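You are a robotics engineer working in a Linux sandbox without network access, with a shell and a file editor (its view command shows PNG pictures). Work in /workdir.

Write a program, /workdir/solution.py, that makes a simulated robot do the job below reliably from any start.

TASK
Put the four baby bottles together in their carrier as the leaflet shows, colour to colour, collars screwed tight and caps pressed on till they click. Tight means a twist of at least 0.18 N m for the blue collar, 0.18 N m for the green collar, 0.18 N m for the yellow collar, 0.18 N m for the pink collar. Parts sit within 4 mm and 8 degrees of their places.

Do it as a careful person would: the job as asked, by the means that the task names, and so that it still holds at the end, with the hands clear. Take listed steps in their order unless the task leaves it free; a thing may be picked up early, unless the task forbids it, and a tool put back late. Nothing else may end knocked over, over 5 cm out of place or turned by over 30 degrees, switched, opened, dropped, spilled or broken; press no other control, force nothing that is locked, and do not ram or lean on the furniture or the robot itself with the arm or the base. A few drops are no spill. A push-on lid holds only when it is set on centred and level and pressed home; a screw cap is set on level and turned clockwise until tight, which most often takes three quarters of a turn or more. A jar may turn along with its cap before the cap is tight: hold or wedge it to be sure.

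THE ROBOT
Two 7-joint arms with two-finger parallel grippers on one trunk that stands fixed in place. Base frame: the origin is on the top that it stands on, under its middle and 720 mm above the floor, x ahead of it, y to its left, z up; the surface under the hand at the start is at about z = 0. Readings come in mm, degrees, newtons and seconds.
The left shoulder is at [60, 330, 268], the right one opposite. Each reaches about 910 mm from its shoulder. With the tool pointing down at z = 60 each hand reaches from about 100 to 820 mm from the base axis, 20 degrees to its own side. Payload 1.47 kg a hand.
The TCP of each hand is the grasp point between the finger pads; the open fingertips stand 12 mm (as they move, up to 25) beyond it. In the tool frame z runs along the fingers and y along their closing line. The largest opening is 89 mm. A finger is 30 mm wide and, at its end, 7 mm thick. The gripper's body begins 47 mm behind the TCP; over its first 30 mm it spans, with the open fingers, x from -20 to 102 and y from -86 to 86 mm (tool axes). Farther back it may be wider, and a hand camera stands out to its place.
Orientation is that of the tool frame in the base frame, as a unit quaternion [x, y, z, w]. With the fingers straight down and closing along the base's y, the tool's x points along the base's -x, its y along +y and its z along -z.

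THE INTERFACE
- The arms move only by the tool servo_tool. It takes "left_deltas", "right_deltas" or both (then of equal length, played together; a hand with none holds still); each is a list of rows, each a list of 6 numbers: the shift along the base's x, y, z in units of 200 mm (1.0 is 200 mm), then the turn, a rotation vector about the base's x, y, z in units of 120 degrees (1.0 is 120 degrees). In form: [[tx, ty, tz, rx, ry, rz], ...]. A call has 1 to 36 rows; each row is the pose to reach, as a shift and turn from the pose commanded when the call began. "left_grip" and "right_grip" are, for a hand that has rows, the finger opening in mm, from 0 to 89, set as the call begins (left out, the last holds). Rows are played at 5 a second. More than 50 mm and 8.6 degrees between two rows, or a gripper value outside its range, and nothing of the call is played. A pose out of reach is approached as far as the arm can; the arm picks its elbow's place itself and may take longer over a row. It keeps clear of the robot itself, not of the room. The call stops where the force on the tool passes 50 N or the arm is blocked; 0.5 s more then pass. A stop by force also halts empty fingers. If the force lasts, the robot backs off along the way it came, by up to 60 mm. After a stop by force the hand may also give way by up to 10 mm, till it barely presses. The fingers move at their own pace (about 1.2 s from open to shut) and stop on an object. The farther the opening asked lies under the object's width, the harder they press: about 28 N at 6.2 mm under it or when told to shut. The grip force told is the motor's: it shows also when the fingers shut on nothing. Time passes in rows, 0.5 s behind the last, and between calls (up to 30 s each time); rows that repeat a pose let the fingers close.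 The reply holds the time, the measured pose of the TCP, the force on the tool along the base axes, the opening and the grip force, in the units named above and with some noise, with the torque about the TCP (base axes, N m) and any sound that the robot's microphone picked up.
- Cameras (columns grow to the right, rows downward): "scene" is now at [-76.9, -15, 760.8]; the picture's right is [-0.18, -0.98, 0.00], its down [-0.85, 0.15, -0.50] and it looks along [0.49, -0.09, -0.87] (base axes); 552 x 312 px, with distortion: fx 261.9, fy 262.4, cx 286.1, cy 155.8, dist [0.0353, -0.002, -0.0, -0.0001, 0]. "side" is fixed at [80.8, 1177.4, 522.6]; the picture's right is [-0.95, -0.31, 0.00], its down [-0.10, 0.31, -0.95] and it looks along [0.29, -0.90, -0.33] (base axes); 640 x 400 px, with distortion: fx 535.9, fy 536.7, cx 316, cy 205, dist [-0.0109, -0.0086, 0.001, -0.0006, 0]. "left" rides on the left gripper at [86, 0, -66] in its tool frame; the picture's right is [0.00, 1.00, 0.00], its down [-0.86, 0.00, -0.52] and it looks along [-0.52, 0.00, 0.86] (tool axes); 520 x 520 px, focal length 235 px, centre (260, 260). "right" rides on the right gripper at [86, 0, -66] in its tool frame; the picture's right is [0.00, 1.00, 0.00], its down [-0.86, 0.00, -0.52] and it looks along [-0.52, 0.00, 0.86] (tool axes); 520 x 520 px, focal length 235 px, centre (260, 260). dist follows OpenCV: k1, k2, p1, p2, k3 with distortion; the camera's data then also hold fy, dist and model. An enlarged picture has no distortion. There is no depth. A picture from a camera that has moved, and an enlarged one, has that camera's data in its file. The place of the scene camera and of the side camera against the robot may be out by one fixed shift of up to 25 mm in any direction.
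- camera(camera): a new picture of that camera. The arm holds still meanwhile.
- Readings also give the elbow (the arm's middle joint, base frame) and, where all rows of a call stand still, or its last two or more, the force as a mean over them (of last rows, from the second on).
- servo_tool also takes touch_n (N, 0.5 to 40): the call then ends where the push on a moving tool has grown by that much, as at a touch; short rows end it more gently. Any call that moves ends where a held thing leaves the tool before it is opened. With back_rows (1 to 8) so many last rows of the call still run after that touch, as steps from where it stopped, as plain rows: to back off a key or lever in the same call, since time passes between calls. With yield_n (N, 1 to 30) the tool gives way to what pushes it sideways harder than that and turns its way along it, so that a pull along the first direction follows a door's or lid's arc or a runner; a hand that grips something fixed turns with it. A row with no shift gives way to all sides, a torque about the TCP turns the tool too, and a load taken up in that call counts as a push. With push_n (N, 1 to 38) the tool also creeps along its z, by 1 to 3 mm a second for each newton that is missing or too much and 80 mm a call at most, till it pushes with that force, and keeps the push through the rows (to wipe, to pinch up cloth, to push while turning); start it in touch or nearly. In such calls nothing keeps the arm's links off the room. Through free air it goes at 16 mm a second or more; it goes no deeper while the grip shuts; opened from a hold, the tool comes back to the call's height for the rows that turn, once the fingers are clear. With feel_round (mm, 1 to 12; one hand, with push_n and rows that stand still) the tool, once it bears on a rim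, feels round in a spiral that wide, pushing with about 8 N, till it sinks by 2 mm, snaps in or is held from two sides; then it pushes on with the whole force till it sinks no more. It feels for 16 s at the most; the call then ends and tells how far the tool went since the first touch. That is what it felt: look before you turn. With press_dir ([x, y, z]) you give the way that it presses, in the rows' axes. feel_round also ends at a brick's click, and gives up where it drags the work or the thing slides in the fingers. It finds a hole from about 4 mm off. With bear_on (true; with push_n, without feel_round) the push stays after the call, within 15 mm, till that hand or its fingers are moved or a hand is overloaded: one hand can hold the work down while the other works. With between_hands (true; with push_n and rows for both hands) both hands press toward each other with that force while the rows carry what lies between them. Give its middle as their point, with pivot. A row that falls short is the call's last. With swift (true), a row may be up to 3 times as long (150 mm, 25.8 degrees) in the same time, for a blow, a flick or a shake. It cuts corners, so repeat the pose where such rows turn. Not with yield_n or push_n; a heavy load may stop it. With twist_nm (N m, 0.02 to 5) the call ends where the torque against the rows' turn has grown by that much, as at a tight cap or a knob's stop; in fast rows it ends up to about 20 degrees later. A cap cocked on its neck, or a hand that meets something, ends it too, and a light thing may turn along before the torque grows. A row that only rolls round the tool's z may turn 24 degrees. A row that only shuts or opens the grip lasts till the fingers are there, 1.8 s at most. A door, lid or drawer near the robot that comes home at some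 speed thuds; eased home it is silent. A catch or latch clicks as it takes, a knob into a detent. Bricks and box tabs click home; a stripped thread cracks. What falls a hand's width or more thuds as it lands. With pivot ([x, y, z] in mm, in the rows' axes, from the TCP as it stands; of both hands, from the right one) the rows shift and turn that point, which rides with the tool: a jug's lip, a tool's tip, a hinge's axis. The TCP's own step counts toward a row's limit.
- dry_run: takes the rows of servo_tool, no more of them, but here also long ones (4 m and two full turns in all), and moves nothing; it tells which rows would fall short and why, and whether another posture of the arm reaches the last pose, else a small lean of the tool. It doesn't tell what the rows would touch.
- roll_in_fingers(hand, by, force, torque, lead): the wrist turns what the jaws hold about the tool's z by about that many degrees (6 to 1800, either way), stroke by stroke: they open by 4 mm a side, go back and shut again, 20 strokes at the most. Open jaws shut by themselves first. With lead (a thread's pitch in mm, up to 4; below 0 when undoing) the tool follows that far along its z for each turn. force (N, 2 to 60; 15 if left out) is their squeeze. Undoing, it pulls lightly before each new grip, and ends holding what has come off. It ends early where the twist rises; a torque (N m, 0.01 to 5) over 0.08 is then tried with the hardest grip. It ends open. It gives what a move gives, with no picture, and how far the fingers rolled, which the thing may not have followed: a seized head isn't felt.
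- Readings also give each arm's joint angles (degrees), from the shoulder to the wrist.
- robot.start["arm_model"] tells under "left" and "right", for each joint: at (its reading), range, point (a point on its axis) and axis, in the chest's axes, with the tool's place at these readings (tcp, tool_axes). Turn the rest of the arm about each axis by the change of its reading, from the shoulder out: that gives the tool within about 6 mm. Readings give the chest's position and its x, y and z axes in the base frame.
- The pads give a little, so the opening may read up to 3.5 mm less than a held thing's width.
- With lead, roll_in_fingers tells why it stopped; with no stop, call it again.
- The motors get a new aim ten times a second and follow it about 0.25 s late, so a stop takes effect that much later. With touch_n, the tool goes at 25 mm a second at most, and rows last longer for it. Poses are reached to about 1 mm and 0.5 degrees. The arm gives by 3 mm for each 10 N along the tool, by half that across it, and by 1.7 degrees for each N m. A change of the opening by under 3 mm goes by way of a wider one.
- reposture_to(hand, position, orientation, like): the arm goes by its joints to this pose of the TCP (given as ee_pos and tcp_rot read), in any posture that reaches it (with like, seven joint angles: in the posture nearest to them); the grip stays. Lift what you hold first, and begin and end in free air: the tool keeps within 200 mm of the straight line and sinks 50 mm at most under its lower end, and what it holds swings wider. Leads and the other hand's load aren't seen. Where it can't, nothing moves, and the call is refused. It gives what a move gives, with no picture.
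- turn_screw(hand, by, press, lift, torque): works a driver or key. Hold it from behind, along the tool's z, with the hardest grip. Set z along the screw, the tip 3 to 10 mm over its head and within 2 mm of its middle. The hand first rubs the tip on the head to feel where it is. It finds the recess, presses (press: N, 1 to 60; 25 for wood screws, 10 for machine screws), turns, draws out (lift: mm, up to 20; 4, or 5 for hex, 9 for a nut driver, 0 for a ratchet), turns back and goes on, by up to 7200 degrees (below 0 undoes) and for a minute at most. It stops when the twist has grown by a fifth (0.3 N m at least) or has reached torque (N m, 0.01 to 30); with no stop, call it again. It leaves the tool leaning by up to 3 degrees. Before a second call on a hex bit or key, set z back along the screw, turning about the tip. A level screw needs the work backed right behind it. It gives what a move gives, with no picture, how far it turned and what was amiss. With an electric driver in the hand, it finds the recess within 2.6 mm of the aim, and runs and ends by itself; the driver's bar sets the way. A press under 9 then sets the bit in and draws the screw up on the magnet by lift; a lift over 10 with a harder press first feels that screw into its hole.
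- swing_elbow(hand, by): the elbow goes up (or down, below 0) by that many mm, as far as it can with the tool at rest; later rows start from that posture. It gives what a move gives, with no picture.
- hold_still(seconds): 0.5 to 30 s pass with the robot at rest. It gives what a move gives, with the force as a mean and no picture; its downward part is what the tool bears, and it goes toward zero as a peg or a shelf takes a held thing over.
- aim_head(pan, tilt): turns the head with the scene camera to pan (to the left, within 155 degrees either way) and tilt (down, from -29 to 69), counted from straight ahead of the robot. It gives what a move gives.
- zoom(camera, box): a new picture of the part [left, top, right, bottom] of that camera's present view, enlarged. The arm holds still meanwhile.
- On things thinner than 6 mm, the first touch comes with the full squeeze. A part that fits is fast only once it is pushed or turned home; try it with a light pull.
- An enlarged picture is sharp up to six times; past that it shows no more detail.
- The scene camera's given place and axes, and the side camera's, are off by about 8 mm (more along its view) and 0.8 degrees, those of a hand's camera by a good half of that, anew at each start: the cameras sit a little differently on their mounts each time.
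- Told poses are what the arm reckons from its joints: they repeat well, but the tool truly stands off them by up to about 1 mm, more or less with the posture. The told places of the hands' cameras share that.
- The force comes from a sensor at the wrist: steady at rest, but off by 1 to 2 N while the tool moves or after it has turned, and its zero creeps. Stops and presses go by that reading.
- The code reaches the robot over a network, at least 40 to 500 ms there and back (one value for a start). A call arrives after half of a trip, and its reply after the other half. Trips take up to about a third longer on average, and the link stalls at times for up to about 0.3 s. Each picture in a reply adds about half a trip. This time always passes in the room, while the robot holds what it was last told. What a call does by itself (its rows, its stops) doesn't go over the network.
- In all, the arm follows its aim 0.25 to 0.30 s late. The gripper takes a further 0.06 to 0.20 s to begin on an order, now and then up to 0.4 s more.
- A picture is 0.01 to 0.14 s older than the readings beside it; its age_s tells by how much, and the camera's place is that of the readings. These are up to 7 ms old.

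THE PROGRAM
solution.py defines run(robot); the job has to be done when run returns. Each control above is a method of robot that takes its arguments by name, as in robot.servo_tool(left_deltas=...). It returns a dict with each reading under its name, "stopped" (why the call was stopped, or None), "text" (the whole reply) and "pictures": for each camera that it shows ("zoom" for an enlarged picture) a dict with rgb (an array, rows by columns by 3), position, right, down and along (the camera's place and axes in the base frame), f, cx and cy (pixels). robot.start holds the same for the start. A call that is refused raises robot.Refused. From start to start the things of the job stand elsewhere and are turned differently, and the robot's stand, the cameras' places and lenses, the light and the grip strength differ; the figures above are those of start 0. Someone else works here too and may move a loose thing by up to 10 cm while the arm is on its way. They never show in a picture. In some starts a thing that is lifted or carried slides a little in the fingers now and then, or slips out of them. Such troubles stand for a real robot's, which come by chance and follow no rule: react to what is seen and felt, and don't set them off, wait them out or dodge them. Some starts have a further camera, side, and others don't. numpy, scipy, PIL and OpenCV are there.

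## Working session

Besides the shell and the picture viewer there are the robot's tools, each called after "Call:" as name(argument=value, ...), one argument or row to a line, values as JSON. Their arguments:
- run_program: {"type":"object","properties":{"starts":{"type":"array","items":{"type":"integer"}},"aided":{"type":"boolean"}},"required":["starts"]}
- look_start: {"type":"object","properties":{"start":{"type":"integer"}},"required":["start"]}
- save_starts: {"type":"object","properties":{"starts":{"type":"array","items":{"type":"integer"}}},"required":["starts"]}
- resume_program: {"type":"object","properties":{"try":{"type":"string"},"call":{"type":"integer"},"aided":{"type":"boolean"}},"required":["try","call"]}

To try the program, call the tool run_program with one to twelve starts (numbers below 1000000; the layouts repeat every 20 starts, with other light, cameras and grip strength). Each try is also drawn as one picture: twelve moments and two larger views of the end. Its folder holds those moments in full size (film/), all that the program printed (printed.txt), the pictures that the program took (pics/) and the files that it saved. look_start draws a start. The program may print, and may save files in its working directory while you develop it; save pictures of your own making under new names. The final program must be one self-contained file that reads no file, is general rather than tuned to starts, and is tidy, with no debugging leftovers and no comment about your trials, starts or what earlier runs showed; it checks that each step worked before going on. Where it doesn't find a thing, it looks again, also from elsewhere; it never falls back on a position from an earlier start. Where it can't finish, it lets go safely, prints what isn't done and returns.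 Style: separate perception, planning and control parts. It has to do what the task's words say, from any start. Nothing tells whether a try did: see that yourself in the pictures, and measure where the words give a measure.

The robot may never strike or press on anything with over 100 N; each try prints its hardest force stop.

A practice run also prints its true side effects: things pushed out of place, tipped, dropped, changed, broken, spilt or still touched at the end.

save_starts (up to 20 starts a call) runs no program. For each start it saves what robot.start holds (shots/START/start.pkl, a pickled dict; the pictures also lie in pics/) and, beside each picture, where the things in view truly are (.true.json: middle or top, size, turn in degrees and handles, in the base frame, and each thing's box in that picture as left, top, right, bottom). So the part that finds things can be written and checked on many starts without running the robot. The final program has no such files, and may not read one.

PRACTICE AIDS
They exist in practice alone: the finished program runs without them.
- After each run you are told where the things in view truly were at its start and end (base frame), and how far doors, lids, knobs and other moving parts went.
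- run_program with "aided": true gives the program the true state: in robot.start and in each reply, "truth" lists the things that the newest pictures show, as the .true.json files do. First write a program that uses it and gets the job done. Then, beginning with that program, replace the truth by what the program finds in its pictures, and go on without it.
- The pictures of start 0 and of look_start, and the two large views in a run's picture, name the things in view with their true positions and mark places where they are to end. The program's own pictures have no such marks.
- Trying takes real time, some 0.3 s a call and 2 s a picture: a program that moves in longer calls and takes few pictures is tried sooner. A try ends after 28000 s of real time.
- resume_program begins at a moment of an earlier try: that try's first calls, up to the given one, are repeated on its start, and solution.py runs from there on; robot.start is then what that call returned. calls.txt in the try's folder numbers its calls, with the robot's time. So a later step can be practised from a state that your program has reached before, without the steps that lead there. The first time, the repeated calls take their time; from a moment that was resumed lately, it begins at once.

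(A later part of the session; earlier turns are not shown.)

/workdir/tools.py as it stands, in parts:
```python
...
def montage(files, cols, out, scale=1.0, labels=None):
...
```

```bash
cd /workdir; ls -la . exp src runs; cat exp/lib.py; cat exp/kin.py; cat tools.py
```

```text
.:
total 100
drwxr-xr-x  9 agent agent  4096 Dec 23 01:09 .
drwxr-xr-x 22 root  root   4096 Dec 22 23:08 ..
drwxr-xr-x  2 agent agent  4096 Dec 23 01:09 exp
-rw-r--r--  1 agent agent 52183 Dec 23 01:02 layouts.pkl
drwxr-xr-x  2 agent agent  4096 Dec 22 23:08 pics
drwxr-xr-x 11 agent agent  4096 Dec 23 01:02 runs
drwxr-xr-x 22 agent agent  4096 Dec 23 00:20 shots
-rw-r--r--  1 agent agent  4171 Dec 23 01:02 solution.py
drwxr-xr-x  2 agent agent  4096 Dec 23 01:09 src
drwxr-xr-x  3 agent agent  4096 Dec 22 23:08 start0
-rw-r--r--  1 agent agent  1992 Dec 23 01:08 tools.py
drwxr-xr-x  2 agent agent  4096 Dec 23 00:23 view

exp:
total 32
drwxr-xr-x 2 agent agent 4096 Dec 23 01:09 .
drwxr-xr-x 9 agent agent 4096 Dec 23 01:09 ..
-rw-r--r-- 1 agent agent 2964 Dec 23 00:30 ba.py
-rw-r--r-- 1 agent agent 1685 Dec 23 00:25 e1.py
-rw-r--r-- 1 agent agent 2045 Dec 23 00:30 e2.py
-rw-r--r-- 1 agent agent  711 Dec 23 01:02 e3.py
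-rw-r--r-- 1 agent agent 1688 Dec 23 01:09 kin.py
-rw-r--r-- 1 agent agent 3460 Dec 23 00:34 lib.py

runs:
total 44
drwxr-xr-x 11 agent agent 4096 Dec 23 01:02 .
drwxr-xr-x  9 agent agent 4096 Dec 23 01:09 ..
drwxr-xr-x  4 agent agent 4096 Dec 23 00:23 002_start0
drwxr-xr-x  4 agent agent 4096 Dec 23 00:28 003_start0
drwxr-xr-x  4 agent agent 4096 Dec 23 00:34 004_start0
drwxr-xr-x  4 agent agent 4096 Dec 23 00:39 005_start0
drwxr-xr-x  4 agent agent 4096 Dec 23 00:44 006_start0
drwxr-xr-x  4 agent agent 4096 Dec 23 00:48 007_start0
drwxr-xr-x  4 agent agent 4096 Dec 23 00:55 008_start0
drwxr-xr-x  3 agent agent 4096 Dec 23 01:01 009_start0
drwxr-xr-x  3 agent agent 4096 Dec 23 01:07 010_start0

src:
total 8
drwxr-xr-x 2 agent agent 4096 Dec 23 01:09 .
drwxr-xr-x 9 agent agent 4096 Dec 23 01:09 ..
import numpy as np, time, pickle
from scipy.spatial.transform import Rotation as Rot
np.set_printoptions(precision=2,suppress=True,linewidth=200)
def down(yaw=0): return Rot.from_euler('z',yaw,degrees=True)*Rot.from_quat([0,1,0,0])
def RY(a): return Rot.from_euler('y',a,degrees=True)
def RX(a): return Rot.from_euler('x',a,degrees=True)
def RZ(a): return Rot.from_euler('z',a,degrees=True)
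class Ex:
    def __init__(s,robot):
        s.r=robot; s.st=dict(robot.start); s.cmd={}; s.shots=[]
        for h in ('left','right'): s.sync(h)
    def sync(s,h): s.cmd[h]=(np.array(s.st[h+'_ee_pos'],float),Rot.from_quat(s.st[h+'_tcp_rot']))
    def pos(s,h): return np.array(s.st[h+'_ee_pos'],float)
    def show(s,h,tag,r):
        extra=[l for l in r['text'].split('\n') if not l.startswith(('left_','right_','chest','head','clock','left joints','right joints'))]
        print(f"[{s.st.get('clock')}] {tag} {h}",s.st[h+'_ee_pos'],'F',s.st[h+'_contact_force'],'M',s.st[h+'_moment'],'w',s.st[h+'_gripper_width'],s.st[h+'_gripper_force'],'q7',s.st[h+'_joint angles'][6],r.get('stopped'),extra)
    def call(s,name,h='left',**kw):
        r=getattr(s.r,name)(**kw); s.st.update(r); s.show(h,name,r); return r
    def move(s,h,p=None,R=None,grip=None,step=35,rstep=7,hold=0,tag='move',**kw):
        p0,R0=s.cmd[h]
        p=p0 if p is None else np.array(p,float); R=R0 if R is None else R
        d=p-p0; rv=(R*R0.inv()).as_rotvec(degrees=True)
        n=int(max(1,np.ceil(max(np.linalg.norm(d)/step,np.linalg.norm(rv)/rstep))))
        rows=[list(d*(i+1)/n/200)+list(rv*(i+1)/n/120) for i in range(n)]
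        rows+=[rows[-1]]*hold
        if grip is not None: kw[h+'_grip']=grip
        r=s.r.servo_tool(**{h+'_deltas':rows},**kw); s.st.update(r)
        if r.get('stopped') or 'push_n' in kw: s.sync(h)
        else: s.cmd[h]=(p,R)
        s.show(h,tag,r); return r
    def rel(s,h,d,**kw): return s.move(h,s.cmd[h][0]+np.array(d,float),**kw)
    def grip(s,h,w): return s.move(h,grip=w,tag='grip')
    def keep(s,cam,r,tag):
        p=dict(r['pictures'].get('zoom') or r['pictures'][cam]); p['cam']=cam; p['tag']=tag
        p['st']={k:v for k,v in s.st.items() if k not in('pictures','text','arm_model')}
        s.shots.append(p); return p
    def shot(s,cam,tag=''):
        r=s.r.camera(camera=cam); s.st.update({k:v for k,v in r.items() if k!='text'}); return s.keep(cam,r,tag)
    def zoom(s,cam,box,tag=''):
        r=s.r.zoom(camera=cam,box=[float(b) for b in box]); s.st.update({k:v for k,v in r.items() if k!='text'}); return s.keep(cam,r,tag)
    def zoom_at(s,cam,P,half,tag=''):
        p=s.pos(cam); R=Rot.from_quat(s.st[cam+'_tcp_rot'])
        q=R.inv().apply(np.array(P)-p)-np.array([86.4,0,-66.5])
        x,y,z=q[1],q@[-.8557,0,-.5175],q@[-.5175,0,.8557]
        u,v=260+235.3*x/z,260+235.3*y/z; hh=max(235.3*half/z,30)
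        u=np.clip(u,hh,520-hh); v=np.clip(v,hh,520-hh)
        return s.zoom(cam,[u-hh,v-hh,u+hh,v+hh],tag)
    def truth(s,name,near=None):
        c=[t for t in s.st['truth'] if name in t['name']]
        if near is not None: c.sort(key=lambda t:np.linalg.norm(np.array(t['centre'])[:2]-near[:2]))
        return c[0]
    def tell(s,*names):
        for t in s.st['truth']:
            if any(n in t['name'] for n in names) and (t['centre'][2]>40 or 'carrier' in t['name']): print('      ',t['name'],t['centre'],'yaw',t['yaw'],'tilt',t['tilt'],t['foot_top_z'])
    def save(s): pickle.dump(s.shots,open('shots.pkl','wb'))
import numpy as np
from scipy.spatial.transform import Rotation as Rot
class Chain:
    def __init__(self, model, chest):
        self.at=np.radians(model['at']); self.lo,self.hi=np.radians(model['range']).T
        self.point=np.array(model['point'])+chest; a=np.array(model['axis']); self.axis=a/np.linalg.norm(a,axis=1)[:,None]
        self.tcp=np.array(model['tcp'])+chest; self.R0=Rot.from_matrix(np.array(model['tool_axes']).T).as_matrix()
        self.K=np.array([np.cross(np.eye(3),x) for x in self.axis]); self.K2=self.K@self.K
    def fk(self,q):
        q=np.atleast_2d(q); n=len(q); R=np.broadcast_to(np.eye(3),(n,3,3)); t=np.zeros((n,3)); P=[];A=[]
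        for j in range(7):
            p=R@self.point[j]+t; P.append(p); A.append(R@self.axis[j])
            d=(q[:,j]-self.at[j])[:,None,None]
            R=R@(np.eye(3)+np.sin(d)*self.K[j]+(1-np.cos(d))*self.K2[j]); t=p-R@self.point[j]
        return R@self.tcp+t,R@self.R0,np.stack(P,1),np.stack(A,1)
    def ik(self,p,R,q,iters=60,margin=.1):
        q=np.array(np.atleast_2d(q),float)
        for it in range(iters):
            x,T,P,A=self.fk(q)
            e=np.c_[(p-x)/300,Rot.from_matrix(R@T.transpose(0,2,1)).as_rotvec()]
            J=np.concatenate([np.cross(A,x[:,None]-P)/300,A],2).transpose(0,2,1)
            for _ in range(2):
                dq=(J.transpose(0,2,1)@np.linalg.solve(J@J.transpose(0,2,1)+1e-3*np.eye(6),e[...,None]))[...,0]
                stuck=((q<=self.lo+margin)&(dq<0))|((q>=self.hi-margin)&(dq>0)); J=J*~stuck[:,None]
            dq*=np.minimum(1,.4/(abs(dq).max(1)+1e-9))[:,None]
            q=np.clip(q+dq,self.lo+margin,self.hi-margin)
        return q,np.linalg.norm(e,axis=1)*300
import numpy as np, cv2, json, pickle, glob
from PIL import Image
def montage(files, cols, out, scale=1.0, labels=None):
    ims=[np.array(Image.open(f).convert('RGB')) if isinstance(f,str) else f for f in files]
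    ims=[cv2.resize(i,None,fx=scale,fy=scale,interpolation=cv2.INTER_CUBIC if scale>1 else cv2.INTER_AREA) if scale!=1 else i.copy() for i in ims]
    h=max(i.shape[0] for i in ims); w=max(i.shape[1] for i in ims)
    rows=(len(ims)+cols-1)//cols
    M=np.zeros((rows*h,cols*w,3),np.uint8)
    for k,i in enumerate(ims):
        i=np.ascontiguousarray(i)
        if labels is not None: cv2.putText(i,str(labels[k]),(3,14),cv2.FONT_HERSHEY_SIMPLEX,0.5,(255,255,0),1)
        r,c=divmod(k,cols); M[r*h:r*h+i.shape[0],c*w:c*w+i.shape[1]]=i
    Image.fromarray(M).save(out)
def proj(p,X):
    X=np.asarray(X,float)-np.asarray(p['position']); x=X@np.asarray(p['right']); y=X@np.asarray(p['down']); z=X@np.asarray(p['along'])
    z=np.where(z<1,np.nan,z); x=x/z; y=y/z
    if p.get('dist') is not None:
        k=p['dist']; r2=x*x+y*y; g=1+k[0]*r2+k[1]*r2*r2; x=x*g; y=y*g
    return np.stack([p['cx']+p['f']*x-.5,p['cy']+p.get('fy',p['f'])*y-.5],-1)
def ray(p,u,v):
    x=(u+.5-p['cx'])/p['f']; y=(v+.5-p['cy'])/p.get('fy',p['f'])
    if p.get('dist') is not None:
        k=p['dist']; x0,y0=x,y
        for _ in range(8): r2=x*x+y*y; g=1+k[0]*r2+k[1]*r2*r2; x=x0/g; y=y0/g
    d=np.asarray(p['right'])*x+np.asarray(p['down'])*y+np.asarray(p['along']); return np.asarray(p['position']),d/np.linalg.norm(d)
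def ortho(p,z=0,xs=(800,-200),ys=(850,-900),res=3,grid=100):
    x,y=np.meshgrid(np.arange(xs[0],xs[1],-res),np.arange(ys[0],ys[1],-res),indexing='ij')
    uv=np.nan_to_num(proj(p,np.stack([x,y,x*0+z],-1)),nan=-9).astype(np.float32)
    im=cv2.remap(p['rgb'],uv[...,0],uv[...,1],cv2.INTER_LINEAR)
    if grid:
        m=((x%grid)<res)|((y%grid)<res); im[m]=(im[m]*0.6+np.array([0,255,255])*.4).astype(np.uint8)
        m=(abs(x)<res)|(abs(y)<res); im[m]=(255,0,0)
    return im
```

```bash
cd /workdir; cat view/all.txt | head -150; cat exp/ba.py | head -120
```

```text
0 16 [378.6, 100.6, 351.9] [344.7, -185.5, 356.8] [0.0, 0.2, 268.1] [-10.2, 60.0] ['scene', 'right', 'left', 'side']
     ('blue baby bottle', (433.0, 233.0, 63.0)) [51.0, 51.0, 110.0] -89.0 0 [8.0, 118.0]
     ('blue bottle cap', (578.0, -418.0, 23.0)) [50.0, 50.0, 46.0] -44.0 0 [0.0, 46.0]
     ('blue collar', (476.0, -314.0, 18.0)) [50.0, 50.0, 19.0] -9.0 0 [8.0, 27.0]
     ('bottle carrier', (370.0, -70.0, 15.0)) [330.0, 90.0, 30.0] -90.0 0 [0.0, 30.0]
     ('green baby bottle', (481.0, 27.0, 55.0)) [51.0, 51.0, 110.0] -108.0 0 [0.0, 110.0]
     ('green bottle cap', (470.0, -147.0, 23.0)) [50.0, 50.0, 46.0] -23.0 0 [0.0, 46.0]
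     ('green collar', (363.0, -617.0, 10.0)) [50.0, 50.0, 19.0] -90.0 0 [0.0, 19.0]
     ('pink baby bottle', (526.0, 253.0, 55.0)) [51.0, 51.0, 110.0] 10.0 0 [0.0, 110.0]
     ('pink collar', (172.0, -232.0, 10.0)) [50.0, 50.0, 19.0] 49.0 0 [0.0, 19.0]
     ('rubber teat', (190.0, 335.0, 22.0)) [35.0, 35.0, 44.0] -169.0 0 [0.0, 44.0]
     ('rubber teat', (249.0, 60.0, 22.0)) [35.0, 35.0, 44.0] 76.0 0 [0.0, 44.0]
     ('rubber teat', (351.0, 149.0, 30.0)) [35.0, 35.0, 44.0] 91.0 0 [8.0, 52.0]
     ('rubber teat', (613.0, 254.0, 22.0)) [35.0, 35.0, 44.0] 170.0 0 [0.0, 44.0]
     ('yellow baby bottle', (618.0, 416.0, 55.0)) [51.0, 51.0, 110.0] -140.0 0 [0.0, 110.0]
     ('yellow bottle cap', (413.0, -395.0, 31.0)) [50.0, 50.0, 46.0] -31.0 0 [8.0, 54.0]
     ('yellow collar', (289.0, -463.0, 18.0)) [50.0, 50.0, 19.0] 90.0 0 [8.0, 27.0]
1 16 [360.3, 154.4, 344.4] [368.0, -134.5, 306.8] [-0.2, -0.0, 268.0] [3.8, 58.9] ['scene', 'right', 'left', 'side']
     ('blue baby bottle', (574.0, 514.0, 25.0)) [51.0, 51.0, 110.0] -90.0 90 [-9.0, 60.0]
     ('blue bottle cap', (370.0, -107.0, 31.0)) [50.0, 50.0, 46.0] 90.0 0 [8.0, 54.0]
     ('blue collar', (575.0, -278.0, 10.0)) [50.0, 50.0, 19.0] -179.0 0 [0.0, 19.0]
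     ('bottle carrier', (370.0, 130.0, 15.0)) [330.0, 90.0, 30.0] -90.0 0 [0.0, 30.0]
     ('green baby bottle', (495.0, 300.0, 55.0)) [51.0, 51.0, 110.0] 62.0 0 [0.0, 110.0]
     ('green bottle cap', (334.0, -384.0, 23.0)) [50.0, 50.0, 46.0] 71.0 0 [0.0, 46.0]
     ('green collar', (481.0, 100.0, 10.0)) [50.0, 50.0, 19.0] 3.0 0 [0.0, 19.0]
     ('pink baby bottle', (390.0, 536.0, 63.0)) [51.0, 51.0, 110.0] -97.0 0 [8.0, 118.0]
     ('pink collar', (409.0, -258.0, 18.0)) [50.0, 50.0, 19.0] 148.0 0 [8.0, 27.0]
     ('rubber teat', (184.0, 509.0, 22.0)) [35.0, 35.0, 44.0] -88.0 0 [0.0, 44.0]
     ('rubber teat', (220.0, 253.0, 22.0)) [35.0, 35.0, 44.0] -60.0 0 [0.0, 44.0]
     ('rubber teat', (370.0, 371.0, 30.0)) [35.0, 35.0, 44.0] 83.0 0 [8.0, 52.0]
     ('rubber teat', (380.0, 453.0, 30.0)) [35.0, 35.0, 44.0] 83.0 0 [8.0, 52.0]
     ('yellow baby bottle', (499.0, 552.0, 63.0)) [51.0, 51.0, 110.0] 33.0 0 [8.0, 118.0]
     ('yellow bottle cap', (563.0, -121.0, 23.0)) [50.0, 50.0, 46.0] -5.0 0 [0.0, 46.0]
     ('yellow collar', (287.0, -273.0, 18.0)) [50.0, 50.0, 19.0] 90.0 0 [8.0, 27.0]
2 16 [437.0, 154.1, 270.1] [419.2, -196.0, 313.2] [-0.0, 0.1, 267.9] [2.5, 63.1] ['scene', 'right', 'left', 'side']
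     ('blue baby bottle', (379.0, 285.0, 63.0)) [51.0, 51.0, 110.0] -105.0 0 [8.0, 118.0]
     ('blue bottle cap', (223.0, -147.0, 23.0)) [50.0, 50.0, 46.0] -81.0 0 [0.0, 46.0]
     ('blue collar', (237.0, -257.0, 18.0)) [50.0, 50.0, 19.0] 90.0 0 [8.0, 27.0]
     ('bottle carrier', (325.0, -22.0, 15.0)) [330.0, 90.0, 30.0] -90.0 0 [0.0, 30.0]
     ('green baby bottle', (485.0, 358.0, 55.0)) [51.0, 51.0, 110.0] 95.0 0 [0.0, 110.0]
     ('green bottle cap', (511.0, -268.0, 23.0)) [50.0, 50.0, 46.0] 158.0 0 [0.0, 46.0]
     ('green collar', (453.0, -433.0, 14.0)) [50.0, 50.0, 19.0] 14.0 12 [-1.0, 30.0]
     ('pink baby bottle', (302.0, 381.0, 63.0)) [51.0, 51.0, 110.0] -90.0 0 [8.0, 118.0]
     ('pink collar', (429.0, -515.0, 10.0)) [50.0, 50.0, 19.0] 49.0 0 [0.0, 19.0]
     ('rubber teat', (60.0, 183.0, 22.0)) [35.0, 35.0, 44.0] -100.0 0 [0.0, 44.0]
     ('rubber teat', (191.0, 139.0, 22.0)) [35.0, 35.0, 44.0] -27.0 0 [0.0, 44.0]
     ('rubber teat', (219.0, 381.0, 30.0)) [35.0, 35.0, 44.0] 90.0 0 [8.0, 52.0]
     ('rubber teat', (533.0, 426.0, 22.0)) [35.0, 35.0, 44.0] -51.0 0 [0.0, 44.0]
     ('yellow baby bottle', (388.0, 461.0, 55.0)) [51.0, 51.0, 110.0] -75.0 0 [0.0, 110.0]
     ('yellow bottle cap', (441.0, -38.0, 23.0)) [50.0, 50.0, 46.0] -104.0 0 [0.0, 46.0]
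     ('yellow collar', (323.0, -348.0, 18.0)) [50.0, 50.0, 19.0] -97.0 0 [8.0, 27.0]
3 16 [438.7, 147.5, 263.2] [437.4, -248.4, 266.6] [0.1, -0.0, 267.8] [-3.8, 60.9] ['scene', 'right', 'left', 'side']
     ('blue baby bottle', (482.0, 120.0, 55.0)) [51.0, 51.0, 110.0] 23.0 0 [0.0, 110.0]
     ('blue bottle cap', (302.0, -476.0, 23.0)) [50.0, 50.0, 46.0] 6.0 0 [0.0, 46.0]
     ('blue collar', (176.0, -176.0, 10.0)) [50.0, 50.0, 19.0] 90.0 0 [0.0, 19.0]
     ('bottle carrier', (370.0, 30.0, 15.0)) [330.0, 90.0, 30.0] -90.0 0 [0.0, 30.0]
     ('green baby bottle', (483.0, -2.0, 55.0)) [51.0, 51.0, 110.0] -117.0 0 [0.0, 110.0]
     ('green bottle cap', (418.0, -221.0, 31.0)) [50.0, 50.0, 46.0] 45.0 0 [8.0, 54.0]
     ('green collar', (446.0, -313.0, 18.0)) [50.0, 50.0, 19.0] -77.0 0 [8.0, 27.0]
     ('pink baby bottle', (370.0, 433.0, 63.0)) [51.0, 51.0, 110.0] -90.0 0 [8.0, 118.0]
     ('pink collar', (601.0, -289.0, 10.0)) [50.0, 50.0, 19.0] 21.0 0 [0.0, 19.0]
     ('rubber teat', (131.0, 161.0, 22.0)) [35.0, 35.0, 44.0] -73.0 0 [0.0, 44.0]
     ('rubber teat', (271.0, 179.0, 22.0)) [35.0, 35.0, 44.0] -64.0 0 [0.0, 44.0]
     ('rubber teat', (466.0, 262.0, 30.0)) [35.0, 35.0, 44.0] 49.0 0 [8.0, 52.0]
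     ('rubber teat', (616.0, 329.0, 22.0)) [35.0, 35.0, 44.0] 52.0 0 [0.0, 44.0]
     ('yellow baby bottle', (460.0, 395.0, 63.0)) [51.0, 51.0, 110.0] 23.0 0 [8.0, 118.0]
     ('yellow bottle cap', (456.0, -430.0, 27.0)) [50.0, 50.0, 46.0] 2.0 11 [0.0, 54.0]
     ('yellow collar', (255.0, -89.0, 10.0)) [50.0, 50.0, 19.0] 0.0 0 [0.0, 19.0]
4 16 [390.5, 29.3, 325.8] [485.1, -323.0, 271.5] [-0.1, -0.1, 268.2] [-1.0, 62.1] ['scene', 'right', 'left', 'side']
     ('blue baby bottle', (483.0, 328.0, 26.0)) [51.0, 51.0, 110.0] -96.0 90 [-10.0, 62.0]
     ('blue bottle cap', (385.0, 1.0, 23.0)) [50.0, 50.0, 46.0] -99.0 0 [0.0, 46.0]
     ('blue collar', (387.0, -284.0, 18.0)) [50.0, 50.0, 19.0] 4.0 0 [8.0, 27.0]
     ('bottle carrier', (257.0, 41.0, 15.0)) [330.0, 90.0, 30.0] -92.0 0 [0.0, 30.0]
     ('green baby bottle', (401.0, 120.0, 55.0)) [51.0, 51.0, 110.0] 175.0 0 [0.0, 110.0]
     ('green bottle cap', (254.0, -374.0, 31.0)) [50.0, 50.0, 46.0] -88.0 0 [8.0, 54.0]
     ('green collar', (269.0, -302.0, 18.0)) [50.0, 50.0, 19.0] 0.0 0 [8.0, 27.0]
     ('pink baby bottle', (270.0, 433.0, 63.0)) [51.0, 51.0, 110.0] -90.0 0 [8.0, 118.0]
     ('pink collar', (178.0, -471.0, 10.0)) [50.0, 50.0, 19.0] 157.0 0 [0.0, 19.0]
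     ('rubber teat', (134.0, 189.0, 22.0)) [35.0, 35.0, 44.0] -175.0 0 [0.0, 44.0]
     ('rubber teat', (187.0, 433.0, 30.0)) [35.0, 35.0, 44.0] 90.0 0 [8.0, 52.0]
     ('rubber teat', (361.0, 190.0, 22.0)) [35.0, 35.0, 44.0] 119.0 0 [0.0, 44.0]
     ('rubber teat', (377.0, 288.0, 30.0)) [35.0, 35.0, 44.0] 97.0 0 [8.0, 52.0]
     ('yellow baby bottle', (383.0, 450.0, 63.0)) [51.0, 51.0, 110.0] -63.0 0 [8.0, 118.0]
     ('yellow bottle cap', (441.0, -429.0, 24.0)) [50.0, 50.0, 46.0] 72.0 2 [0.0, 47.0]
     ('yellow collar', (187.0, -373.0, 18.0)) [50.0, 50.0, 19.0] 90.0 0 [8.0, 27.0]
5 16 [462.3, -7.2, 346.5] [371.7, -383.3, 321.9] [-0.0, 0.2, 268.1] [-11.4, 63.6] ['scene', 'right', 'left', 'side']
     ('blue baby bottle', (623.0, 265.0, 55.0)) [51.0, 51.0, 110.0] -87.0 0 [0.0, 110.0]
     ('blue bottle cap', (417.0, -313.0, 31.0)) [50.0, 50.0, 46.0] -60.0 0 [8.0, 54.0]
     ('blue collar', (287.0, -307.0, 18.0)) [50.0, 50.0, 19.0] 90.0 0 [8.0, 27.0]
     ('bottle carrier', (374.0, -59.0, 15.0)) [330.0, 90.0, 30.0] -95.0 0 [0.0, 30.0]
     ('green baby bottle', (487.0, -69.0, 55.0)) [51.0, 51.0, 110.0] -38.0 0 [0.0, 110.0]
     ('green bottle cap', (526.0, -316.0, 23.0)) [50.0, 50.0, 46.0] -61.0 0 [0.0, 46.0]
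     ('green collar', (504.0, -403.0, 14.0)) [50.0, 50.0, 19.0] -14.0 12 [-1.0, 30.0]
     ('pink baby bottle', (362.0, 331.0, 63.0)) [51.0, 51.0, 110.0] -89.0 0 [8.0, 118.0]
     ('pink collar', (365.0, -440.0, 18.0)) [50.0, 50.0, 19.0] -101.0 0 [8.0, 27.0]
     ('rubber teat', (100.0, 187.0, 22.0)) [35.0, 35.0, 44.0] 137.0 0 [0.0, 44.0]
     ('rubber teat', (241.0, 62.0, 22.0)) [35.0, 35.0, 44.0] 21.0 0 [0.0, 44.0]
     ('rubber teat', (495.0, 65.0, 22.0)) [35.0, 35.0, 44.0] 79.0 0 [0.0, 44.0]
     ('rubber teat', (532.0, 263.0, 22.0)) [35.0, 35.0, 44.0] -109.0 0 [0.0, 44.0]
     ('yellow baby bottle', (440.0, 298.0, 63.0)) [51.0, 51.0, 110.0] -145.0 0 [8.0, 118.0]
     ('yellow bottle cap', (206.0, -275.0, 23.0)) [50.0, 50.0, 46.0] 79.0 0 [0.0, 46.0]
     ('yellow collar', (287.0, -473.0, 18.0)) [50.0, 50.0, 19.0] 90.0 0 [8.0, 27.0]
6 16 [462.8, -11.2, 327.0] [341.5, -461.5, 279.4] [-0.0, -0.0, 268.1] [-16.4, 60.8] ['scene', 'right', 'left', 'side']
     ('blue baby bottle', (482.0, -78.0, 55.0)) [51.0, 51.0, 110.0] -166.0 0 [0.0, 110.0]
     ('blue bottle cap', (541.0, -408.0, 23.0)) [50.0, 50.0, 46.0] 179.0 0 [0.0, 46.0]
     ('blue collar', (478.0, -235.0, 10.0)) [50.0, 50.0, 19.0] -96.0 0 [0.0, 19.0]
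     ('bottle carrier', (373.0, -118.0, 15.0)) [330.0, 90.0, 30.0] -92.0 0 [0.0, 30.0]
     ('green baby bottle', (453.0, 117.0, 63.0)) [51.0, 51.0, 110.0] -90.0 0 [8.0, 118.0]
     ('green bottle cap', (255.0, -255.0, 23.0)) [50.0, 50.0, 46.0] 5.0 0 [0.0, 46.0]
     ('green collar', (373.0, -338.0, 18.0)) [50.0, 50.0, 19.0] 111.0 0 [8.0, 27.0]
     ('pink baby bottle', (614.0, 214.0, 55.0)) [51.0, 51.0, 110.0] -70.0 0 [0.0, 110.0]
     ('pink collar', (244.0, -642.0, 10.0)) [50.0, 50.0, 19.0] -69.0 0 [0.0, 19.0]
     ('rubber teat', (153.0, 87.0, 22.0)) [35.0, 35.0, 44.0] 68.0 0 [0.0, 44.0]
     ('rubber teat', (278.0, 15.0, 22.0)) [35.0, 35.0, 44.0] 134.0 0 [0.0, 44.0]
     ('rubber teat', (447.0, 183.0, 30.0)) [35.0, 35.0, 44.0] -123.0 0 [8.0, 52.0]
     ('rubber teat', (485.0, -11.0, 22.0)) [35.0, 35.0, 44.0] 81.0 0 [0.0, 44.0]
     ('yellow baby bottle', (477.0, 373.0, 55.0)) [51.0, 51.0, 110.0] 54.0 0 [0.0, 110.0]
     ('yellow bottle cap', (453.0, -390.0, 31.0)) [50.0, 50.0, 46.0] 69.0 0 [8.0, 54.0]
     ('yellow collar', (287.0, -523.0, 18.0)) [50.0, 50.0, 19.0] 90.0 0 [8.0, 27.0]
7 16 [429.8, 171.7, 253.2] [427.1, -178.4, 253.7] [0.0, -0.1, 268.0] [-0.3, 60.1] ['scene', 'right', 'left', 'side']
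     ('blue baby bottle', (446.0, 373.0, 63.0)) [51.0, 51.0, 110.0] 83.0 0 [8.0, 118.0]
     ('blue bottle cap', (479.0, -63.0, 23.0)) [50.0, 50.0, 46.0] 104.0 0 [0.0, 46.0]
     ('blue collar', (287.0, -207.0, 18.0)) [50.0, 50.0, 19.0] 90.0 0 [8.0, 27.0]
     ('bottle carrier', (363.0, 15.0, 15.0)) [330.0, 90.0, 30.0] -95.0 0 [0.0, 30.0]
     ('green baby bottle', (490.0, 156.0, 55.0)) [51.0, 51.0, 110.0] -149.0 0 [0.0, 110.0]
     ('green bottle cap', (151.0, -126.0, 23.0)) [50.0, 50.0, 46.0] -172.0 0 [0.0, 46.0]
     ('green collar', (571.0, -249.0, 10.0)) [50.0, 50.0, 19.0] 131.0 0 [0.0, 19.0]
     ('pink baby bottle', (370.0, 433.0, 63.0)) [51.0, 51.0, 110.0] -90.0 0 [8.0, 118.0]
     ('pink collar', (416.0, -301.0, 18.0)) [50.0, 50.0, 19.0] -143.0 0 [8.0, 27.0]
     ('rubber teat', (237.0, 177.0, 22.0)) [35.0, 35.0, 44.0] -75.0 0 [0.0, 44.0]
     ('rubber teat', (471.0, 23.0, 22.0)) [35.0, 35.0, 44.0] -150.0 0 [0.0, 44.0]
     ('rubber teat', (613.0, 368.0, 22.0)) [35.0, 35.0, 44.0] -114.0 0 [0.0, 44.0]
     ('rubber teat', (645.0, 439.0, 22.0)) [35.0, 35.0, 44.0] -67.0 0 [0.0, 44.0]
     ('yellow baby bottle', (460.0, 560.0, 25.0)) [51.0, 51.0, 110.0] 177.0 90 [-6.0, 56.0]
     ('yellow bottle cap', (336.0, -479.0, 23.0)) [50.0, 50.0, 46.0] -135.0 0 [0.0, 46.0]
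     ('yellow collar', (398.0, -216.0, 18.0)) [50.0, 50.0, 19.0] -9.0 0 [8.0, 27.0]
8 16 [430.4, 170.9, 285.0] [413.2, -208.7, 294.2] [0.0, -0.2, 268.0] [-3.9, 68.6] ['scene', 'right', 'left', 'side']
     ('blue baby bottle', (368.0, 304.0, 63.0)) [51.0, 51.0, 110.0] -7.0 0 [8.0, 118.0]
     ('blue bottle cap', (273.0, -516.0, 23.0)) [50.0, 50.0, 46.0] 126.0 0 [0.0, 46.0]
     ('blue collar', (119.0, -146.0, 10.0)) [50.0, 50.0, 19.0] -147.0 0 [0.0, 19.0]
     ('bottle carrier', (239.0, -27.0, 15.0)) [330.0, 90.0, 30.0] -94.0 0 [0.0, 30.0]
     ('green baby bottle', (362.0, 206.0, 63.0)) [51.0, 51.0, 110.0] -135.0 0 [8.0, 118.0]
     ('green bottle cap', (383.0, -92.0, 23.0)) [50.0, 50.0, 46.0] 46.0 0 [0.0, 46.0]
     ('green collar', (377.0, -174.0, 10.0)) [50.0, 50.0, 19.0] -178.0 0 [0.0, 19.0]
     ('pink baby bottle', (-14.0, 175.0, 55.0)) [51.0, 51.0, 110.0] 58.0 0 [0.0, 110.0]
     ('pink collar', (290.0, -359.0, 18.0)) [50.0, 50.0, 19.0] -91.0 0 [8.0, 27.0]
     ('rubber teat', (181.0, 228.0, 30.0)) [35.0, 35.0, 44.0] 88.0 0 [8.0, 52.0]
     ('rubber teat', (186.0, 394.0, 30.0)) [35.0, 35.0, 44.0] 88.0 0 [8.0, 52.0]
     ('rubber teat', (343.0, 389.0, 30.0)) [35.0, 35.0, 44.0] 137.0 0 [8.0, 52.0]
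     ('rubber teat', (345.0, 103.0, 22.0)) [35.0, 35.0, 44.0] -61.0 0 [0.0, 44.0]
import numpy as np, cv2, pickle, sys
from scipy.spatial.transform import Rotation as Rot
from scipy.optimize import least_squares
np.set_printoptions(precision=3,suppress=True,linewidth=200)
def pose(s,corr,mode='cam'):
    R=np.array([s['right'],s['down'],s['along']]).T; R=Rot.from_matrix(R).as_matrix()
    p=np.array(s['position'])
    if mode=='tcp':
        h=s['cam']; M=np.array([[0,1,0],[-.8557,0,-.5175],[-.5175,0,.8557]]).T
        T=R@M.T; p=np.array(s['st'][h+'_ee_pos'])+T@[86.4,0,-66.3]
    return R@Rot.from_rotvec(corr[3:6]).as_matrix(), p+R@corr[:3]
def rays(s,uv,corr,mode):
    R,p=pose(s,corr,mode)
    d=np.c_[(uv[:,0]+OFF-s['cx'])/s['f'],(uv[:,1]+OFF-s['cy'])/s['f'],np.ones(len(uv))]@R.T
    return p,d/np.linalg.norm(d,axis=1)[:,None]
OFF=0.5
def calib(S,mode='cam',verbose=True):
    sift=cv2.SIFT_create(contrastThreshold=0.015,enable_precise_upscale=True)
    F=[sift.detectAndCompute(cv2.cvtColor(s['rgb'],cv2.COLOR_RGB2GRAY),None) for s in S]
    P=[]
    for i in range(len(S)):
        for j in range(i):
            m=cv2.BFMatcher().knnMatch(F[i][1],F[j][1],k=2)
            m=[a for a,b in m if a.distance<0.75*b.distance]
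            if not m: continue
            a=np.array([F[i][0][a.queryIdx].pt for a in m]); b=np.array([F[j][0][a.trainIdx].pt for a in m])
            p,d=rays(S[i],a,np.zeros(6),mode); q,e=rays(S[j],b,np.zeros(6),mode)
            w=q-p; de=(d*e).sum(1); t=(d@w-de*(e@w))/(1-de**2+1e-9); X=p+d*t[:,None]
            n=np.cross(d,e); n/=np.linalg.norm(n,axis=1)[:,None]+1e-9
            ok=(t>130)&(X[:,2]>-40)&(abs(n@w)<15)&(de<0.99)
            if ok.any(): P.append((i,j,a[ok],b[ok]))
    def res(c):
        out=[]
        for i,j,a,b in P:
            p,d=rays(S[i],a,c,mode); q,e=rays(S[j],b,c,mode)
            n=np.cross(d,e); n/=np.linalg.norm(n,axis=1)[:,None]+1e-9
            w=q-p; de=(d*e).sum(1); t=(d@w-de*(e@w))/(1-de**2+1e-9); out.append(n@w/np.maximum(t,10)*250)
        return np.concatenate(out)
    c=np.zeros(6)
    for fs in (3,1,0.4): c=least_squares(lambda c:np.r_[res(c),c[:3]/30,c[3:]*3],c,loss='cauchy',f_scale=fs,x_scale=[1,1,1,.003,.003,.003]).x
    r=res(c)
    if verbose: print(mode,len(r),(abs(r)<1).sum(),'rms',np.sqrt(np.mean(r[abs(r)<1]**2)),c[:3],np.degrees(c[3:]))
    return c
if __name__=='__main__':
    S=pickle.load(open('runs/003_start0/shots.pkl','rb'))
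    V=S[:9]
    for m in ('cam','tcp'): c=calib(V,m)
    c=calib(V)
    def on(s,u,v,z):
        p,d=rays(s,np.array([[u-.5,v-.5]]),c,'cam'); return p+d[0]*(z-p[2])/d[0,2]
    for s,pts in ((S[6],[(104,275),(399,275),(251,126),(251,422),(117,275),(386,275)]),(S[7],[(104,270),(400,270),(252,121),(252,419)])):
        print([on(s,u,v,30) for u,v in pts])
    for z in (4,6,8):
        print(z,[on(S[6],u,v,z) for u,v in [(153,67),(350,67),(350,116),(250,54),(250,449),(511,90),(134,270),(368,270)]])
        print(z,[on(S[7],u,v,z) for u,v in [(157,90),(348,90),(348,138),(250,79),(250,469),(505,110)]])
```

View /workdir/start0/pics/000_scene.png

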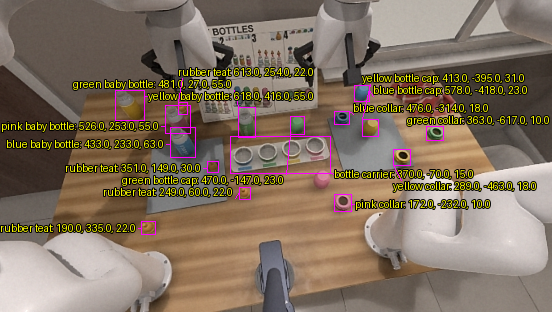

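```bash
cd /workdir; ls view; python -c "
import pickle
for r in ('003','004','008'):
    S=pickle.load(open(f'runs/{r}_start0/shots.pkl','rb'))
    print(r,[(i,s['tag'],s['rgb'].shape[:2],round(s['f'])) for i,s in enumerate(S)])
s=pickle.load(open('shots/0/start.pkl','rb'))
print(s.keys()); print(s['arm_model'])
"
```

```text
a.png
all.txt
b.png
scene0.png
scene10.png
003 [(0, 'cal0', (520, 520), 235), (1, 'cal45', (520, 520), 235), (2, 'cal90', (520, 520), 235), (3, 'cal135', (520, 520), 235), (4, 'cal180', (520, 520), 235), (5, 'calt', (520, 520), 235), (6, 'well', (520, 520), 1264), (7, 'well', (520, 520), 1045), (8, 'well', (520, 520), 319), (9, 'teat', (520, 520), 998), (10, 'teat', (520, 520), 844), (11, 'side', (520, 520), 235), (12, 'teat side', (520, 520), 1936), (13, 'bottle', (520, 520), 599), (14, 'bottle', (520, 520), 524), (15, 'bottle side', (520, 520), 611), (16, 'bottle side', (520, 520), 1198)]
004 [(0, 'teat low', (520, 520), 1361), (1, 'bottle low', (520, 520), 787), (2, 'over well', (520, 520), 235), (3, 'neck', (520, 520), 1135), (4, 'teat over neck', (520, 520), 660), (5, 'teat on neck', (520, 520), 993), (6, 'collar low', (520, 520), 1364), (7, 'cap low', (520, 520), 921), (8, 'collar', (520, 520), 1140), (9, 'collar in hand', (520, 520), 235), (10, 'collar over', (520, 520), 708)]
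008 [(0, 'collar on', (520, 520), 648), (1, 'collar on', (520, 520), 638), (2, 'cap', (520, 520), 976), (3, 'cap', (520, 520), 713), (4, 'cap on', (520, 520), 839), (5, 'cap on', (520, 520), 762), (6, 'gripper', (397, 640), 966), (7, 'side', (400, 640), 536), (8, 'gripper', (397, 640), 966), (9, 'side', (400, 640), 536)]
dict_keys(['stopped', 'text', 'clock', 'left_ee_pos', 'left_tcp_rot', 'left_contact_force', 'left_moment', 'left_gripper_width', 'left_gripper_force', 'left_joint angles', 'left_elbow', 'right_ee_pos', 'right_tcp_rot', 'right_contact_force', 'right_moment', 'right_gripper_width', 'right_gripper_force', 'right_joint angles', 'right_elbow', 'chest position', 'chest axes', 'head pan, tilt', 'pictures', 'arm_model'])
{'left': {'at': [43.2, -16.57, -6.27, 113.52, -1.78, 82.96, -142.68], 'range': [[-175.0, 175.0], [-116.0, 118.0], [-175.0, 175.0], [-3.0, 181.0], [-175.0, 175.0], [-95.0, 178.0], [-175.0, 175.0]], 'point': [[60.0, 330.0, 0.0], [60.0, 330.0, 0.0], [-0.9, 387.2, 280.9], [39.5, 357.1, 295.7], [318.5, 146.8, 330.6], [318.5, 146.8, 330.6], [378.8, 100.6, 233.6]], 'axis': [[0.0, 0.0, -1.0], [0.6845, 0.729, 0.0], [0.2079, -0.1953, -0.9585], [0.6042, 0.7963, -0.0311], [-0.7883, 0.6029, 0.1226], [0.6075, 0.7943, -0.0004], [0.0002, 0.0003, 1.0]], 'slides': [False, False, False, False, False, False, False], 'tcp': [378.8, 100.6, 83.8], 'tool_axes': [[-1.0, 0.0015, 0.0002], [0.0015, 1.0, -0.0003], [-0.0002, -0.0003, -1.0]]}, 'right': {'at': [61.63, -34.45, -24.16, 123.47, -13.43, 88.65, -138.31], 'range': [[-175.0, 175.0], [-116.0, 118.0], [-175.0, 175.0], [-3.0, 181.0], [-175.0, 175.0], [-95.0, 178.0], [-175.0, 175.0]], 'point': [[60.0, -330.0, 0.0], [60.0, -330.0, 0.0], [-18.7, -475.8, 241.7], [18.9, -451.3, 268.8], [288.0, -235.9, 335.8], [288.0, -235.9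, 335.8], [344.8, -185.4, 238.8]], 'axis': [[0.0, 0.0, 1.0], [-0.8799, 0.4751, 0.0], [-0.2687, -0.4977, 0.8247], [-0.6425, 0.7305, 0.2315], [0.7468, 0.6646, -0.0243], [-0.6648, 0.747, -0.0007], [-0.0001, -0.001, -1.0]], 'slides': [False, False, False, False, False, False, False], 'tcp': [344.8, -185.6, 89.0], 'tool_axes': [[-1.0, 0.0003, 0.0001], [0.0003, 1.0, -0.001], [-0.0001, -0.001, -1.0]]}}
```

```bash
cd /workdir; python -c "
import pickle, tools
S=pickle.load(open('runs/003_start0/shots.pkl','rb'))
idx=[0,2,5,6,9,10,13,14,16]
tools.montage([S[i]['rgb'] for i in idx],3,'view/a.png',labels=[S[i]['tag'] for i in idx])
S=pickle.load(open('runs/004_start0/shots.pkl','rb'))+pickle.load(open('runs/008_start0/shots.pkl','rb'))
idx=[0,1,3,5,6,7,8,9,10,11,13,15]
tools.montage([S[i]['rgb'] for i in idx],4,'view/b.png',labels=[S[i]['tag'] for i in idx],scale=0.9)
"
```

```text
(no output)
```

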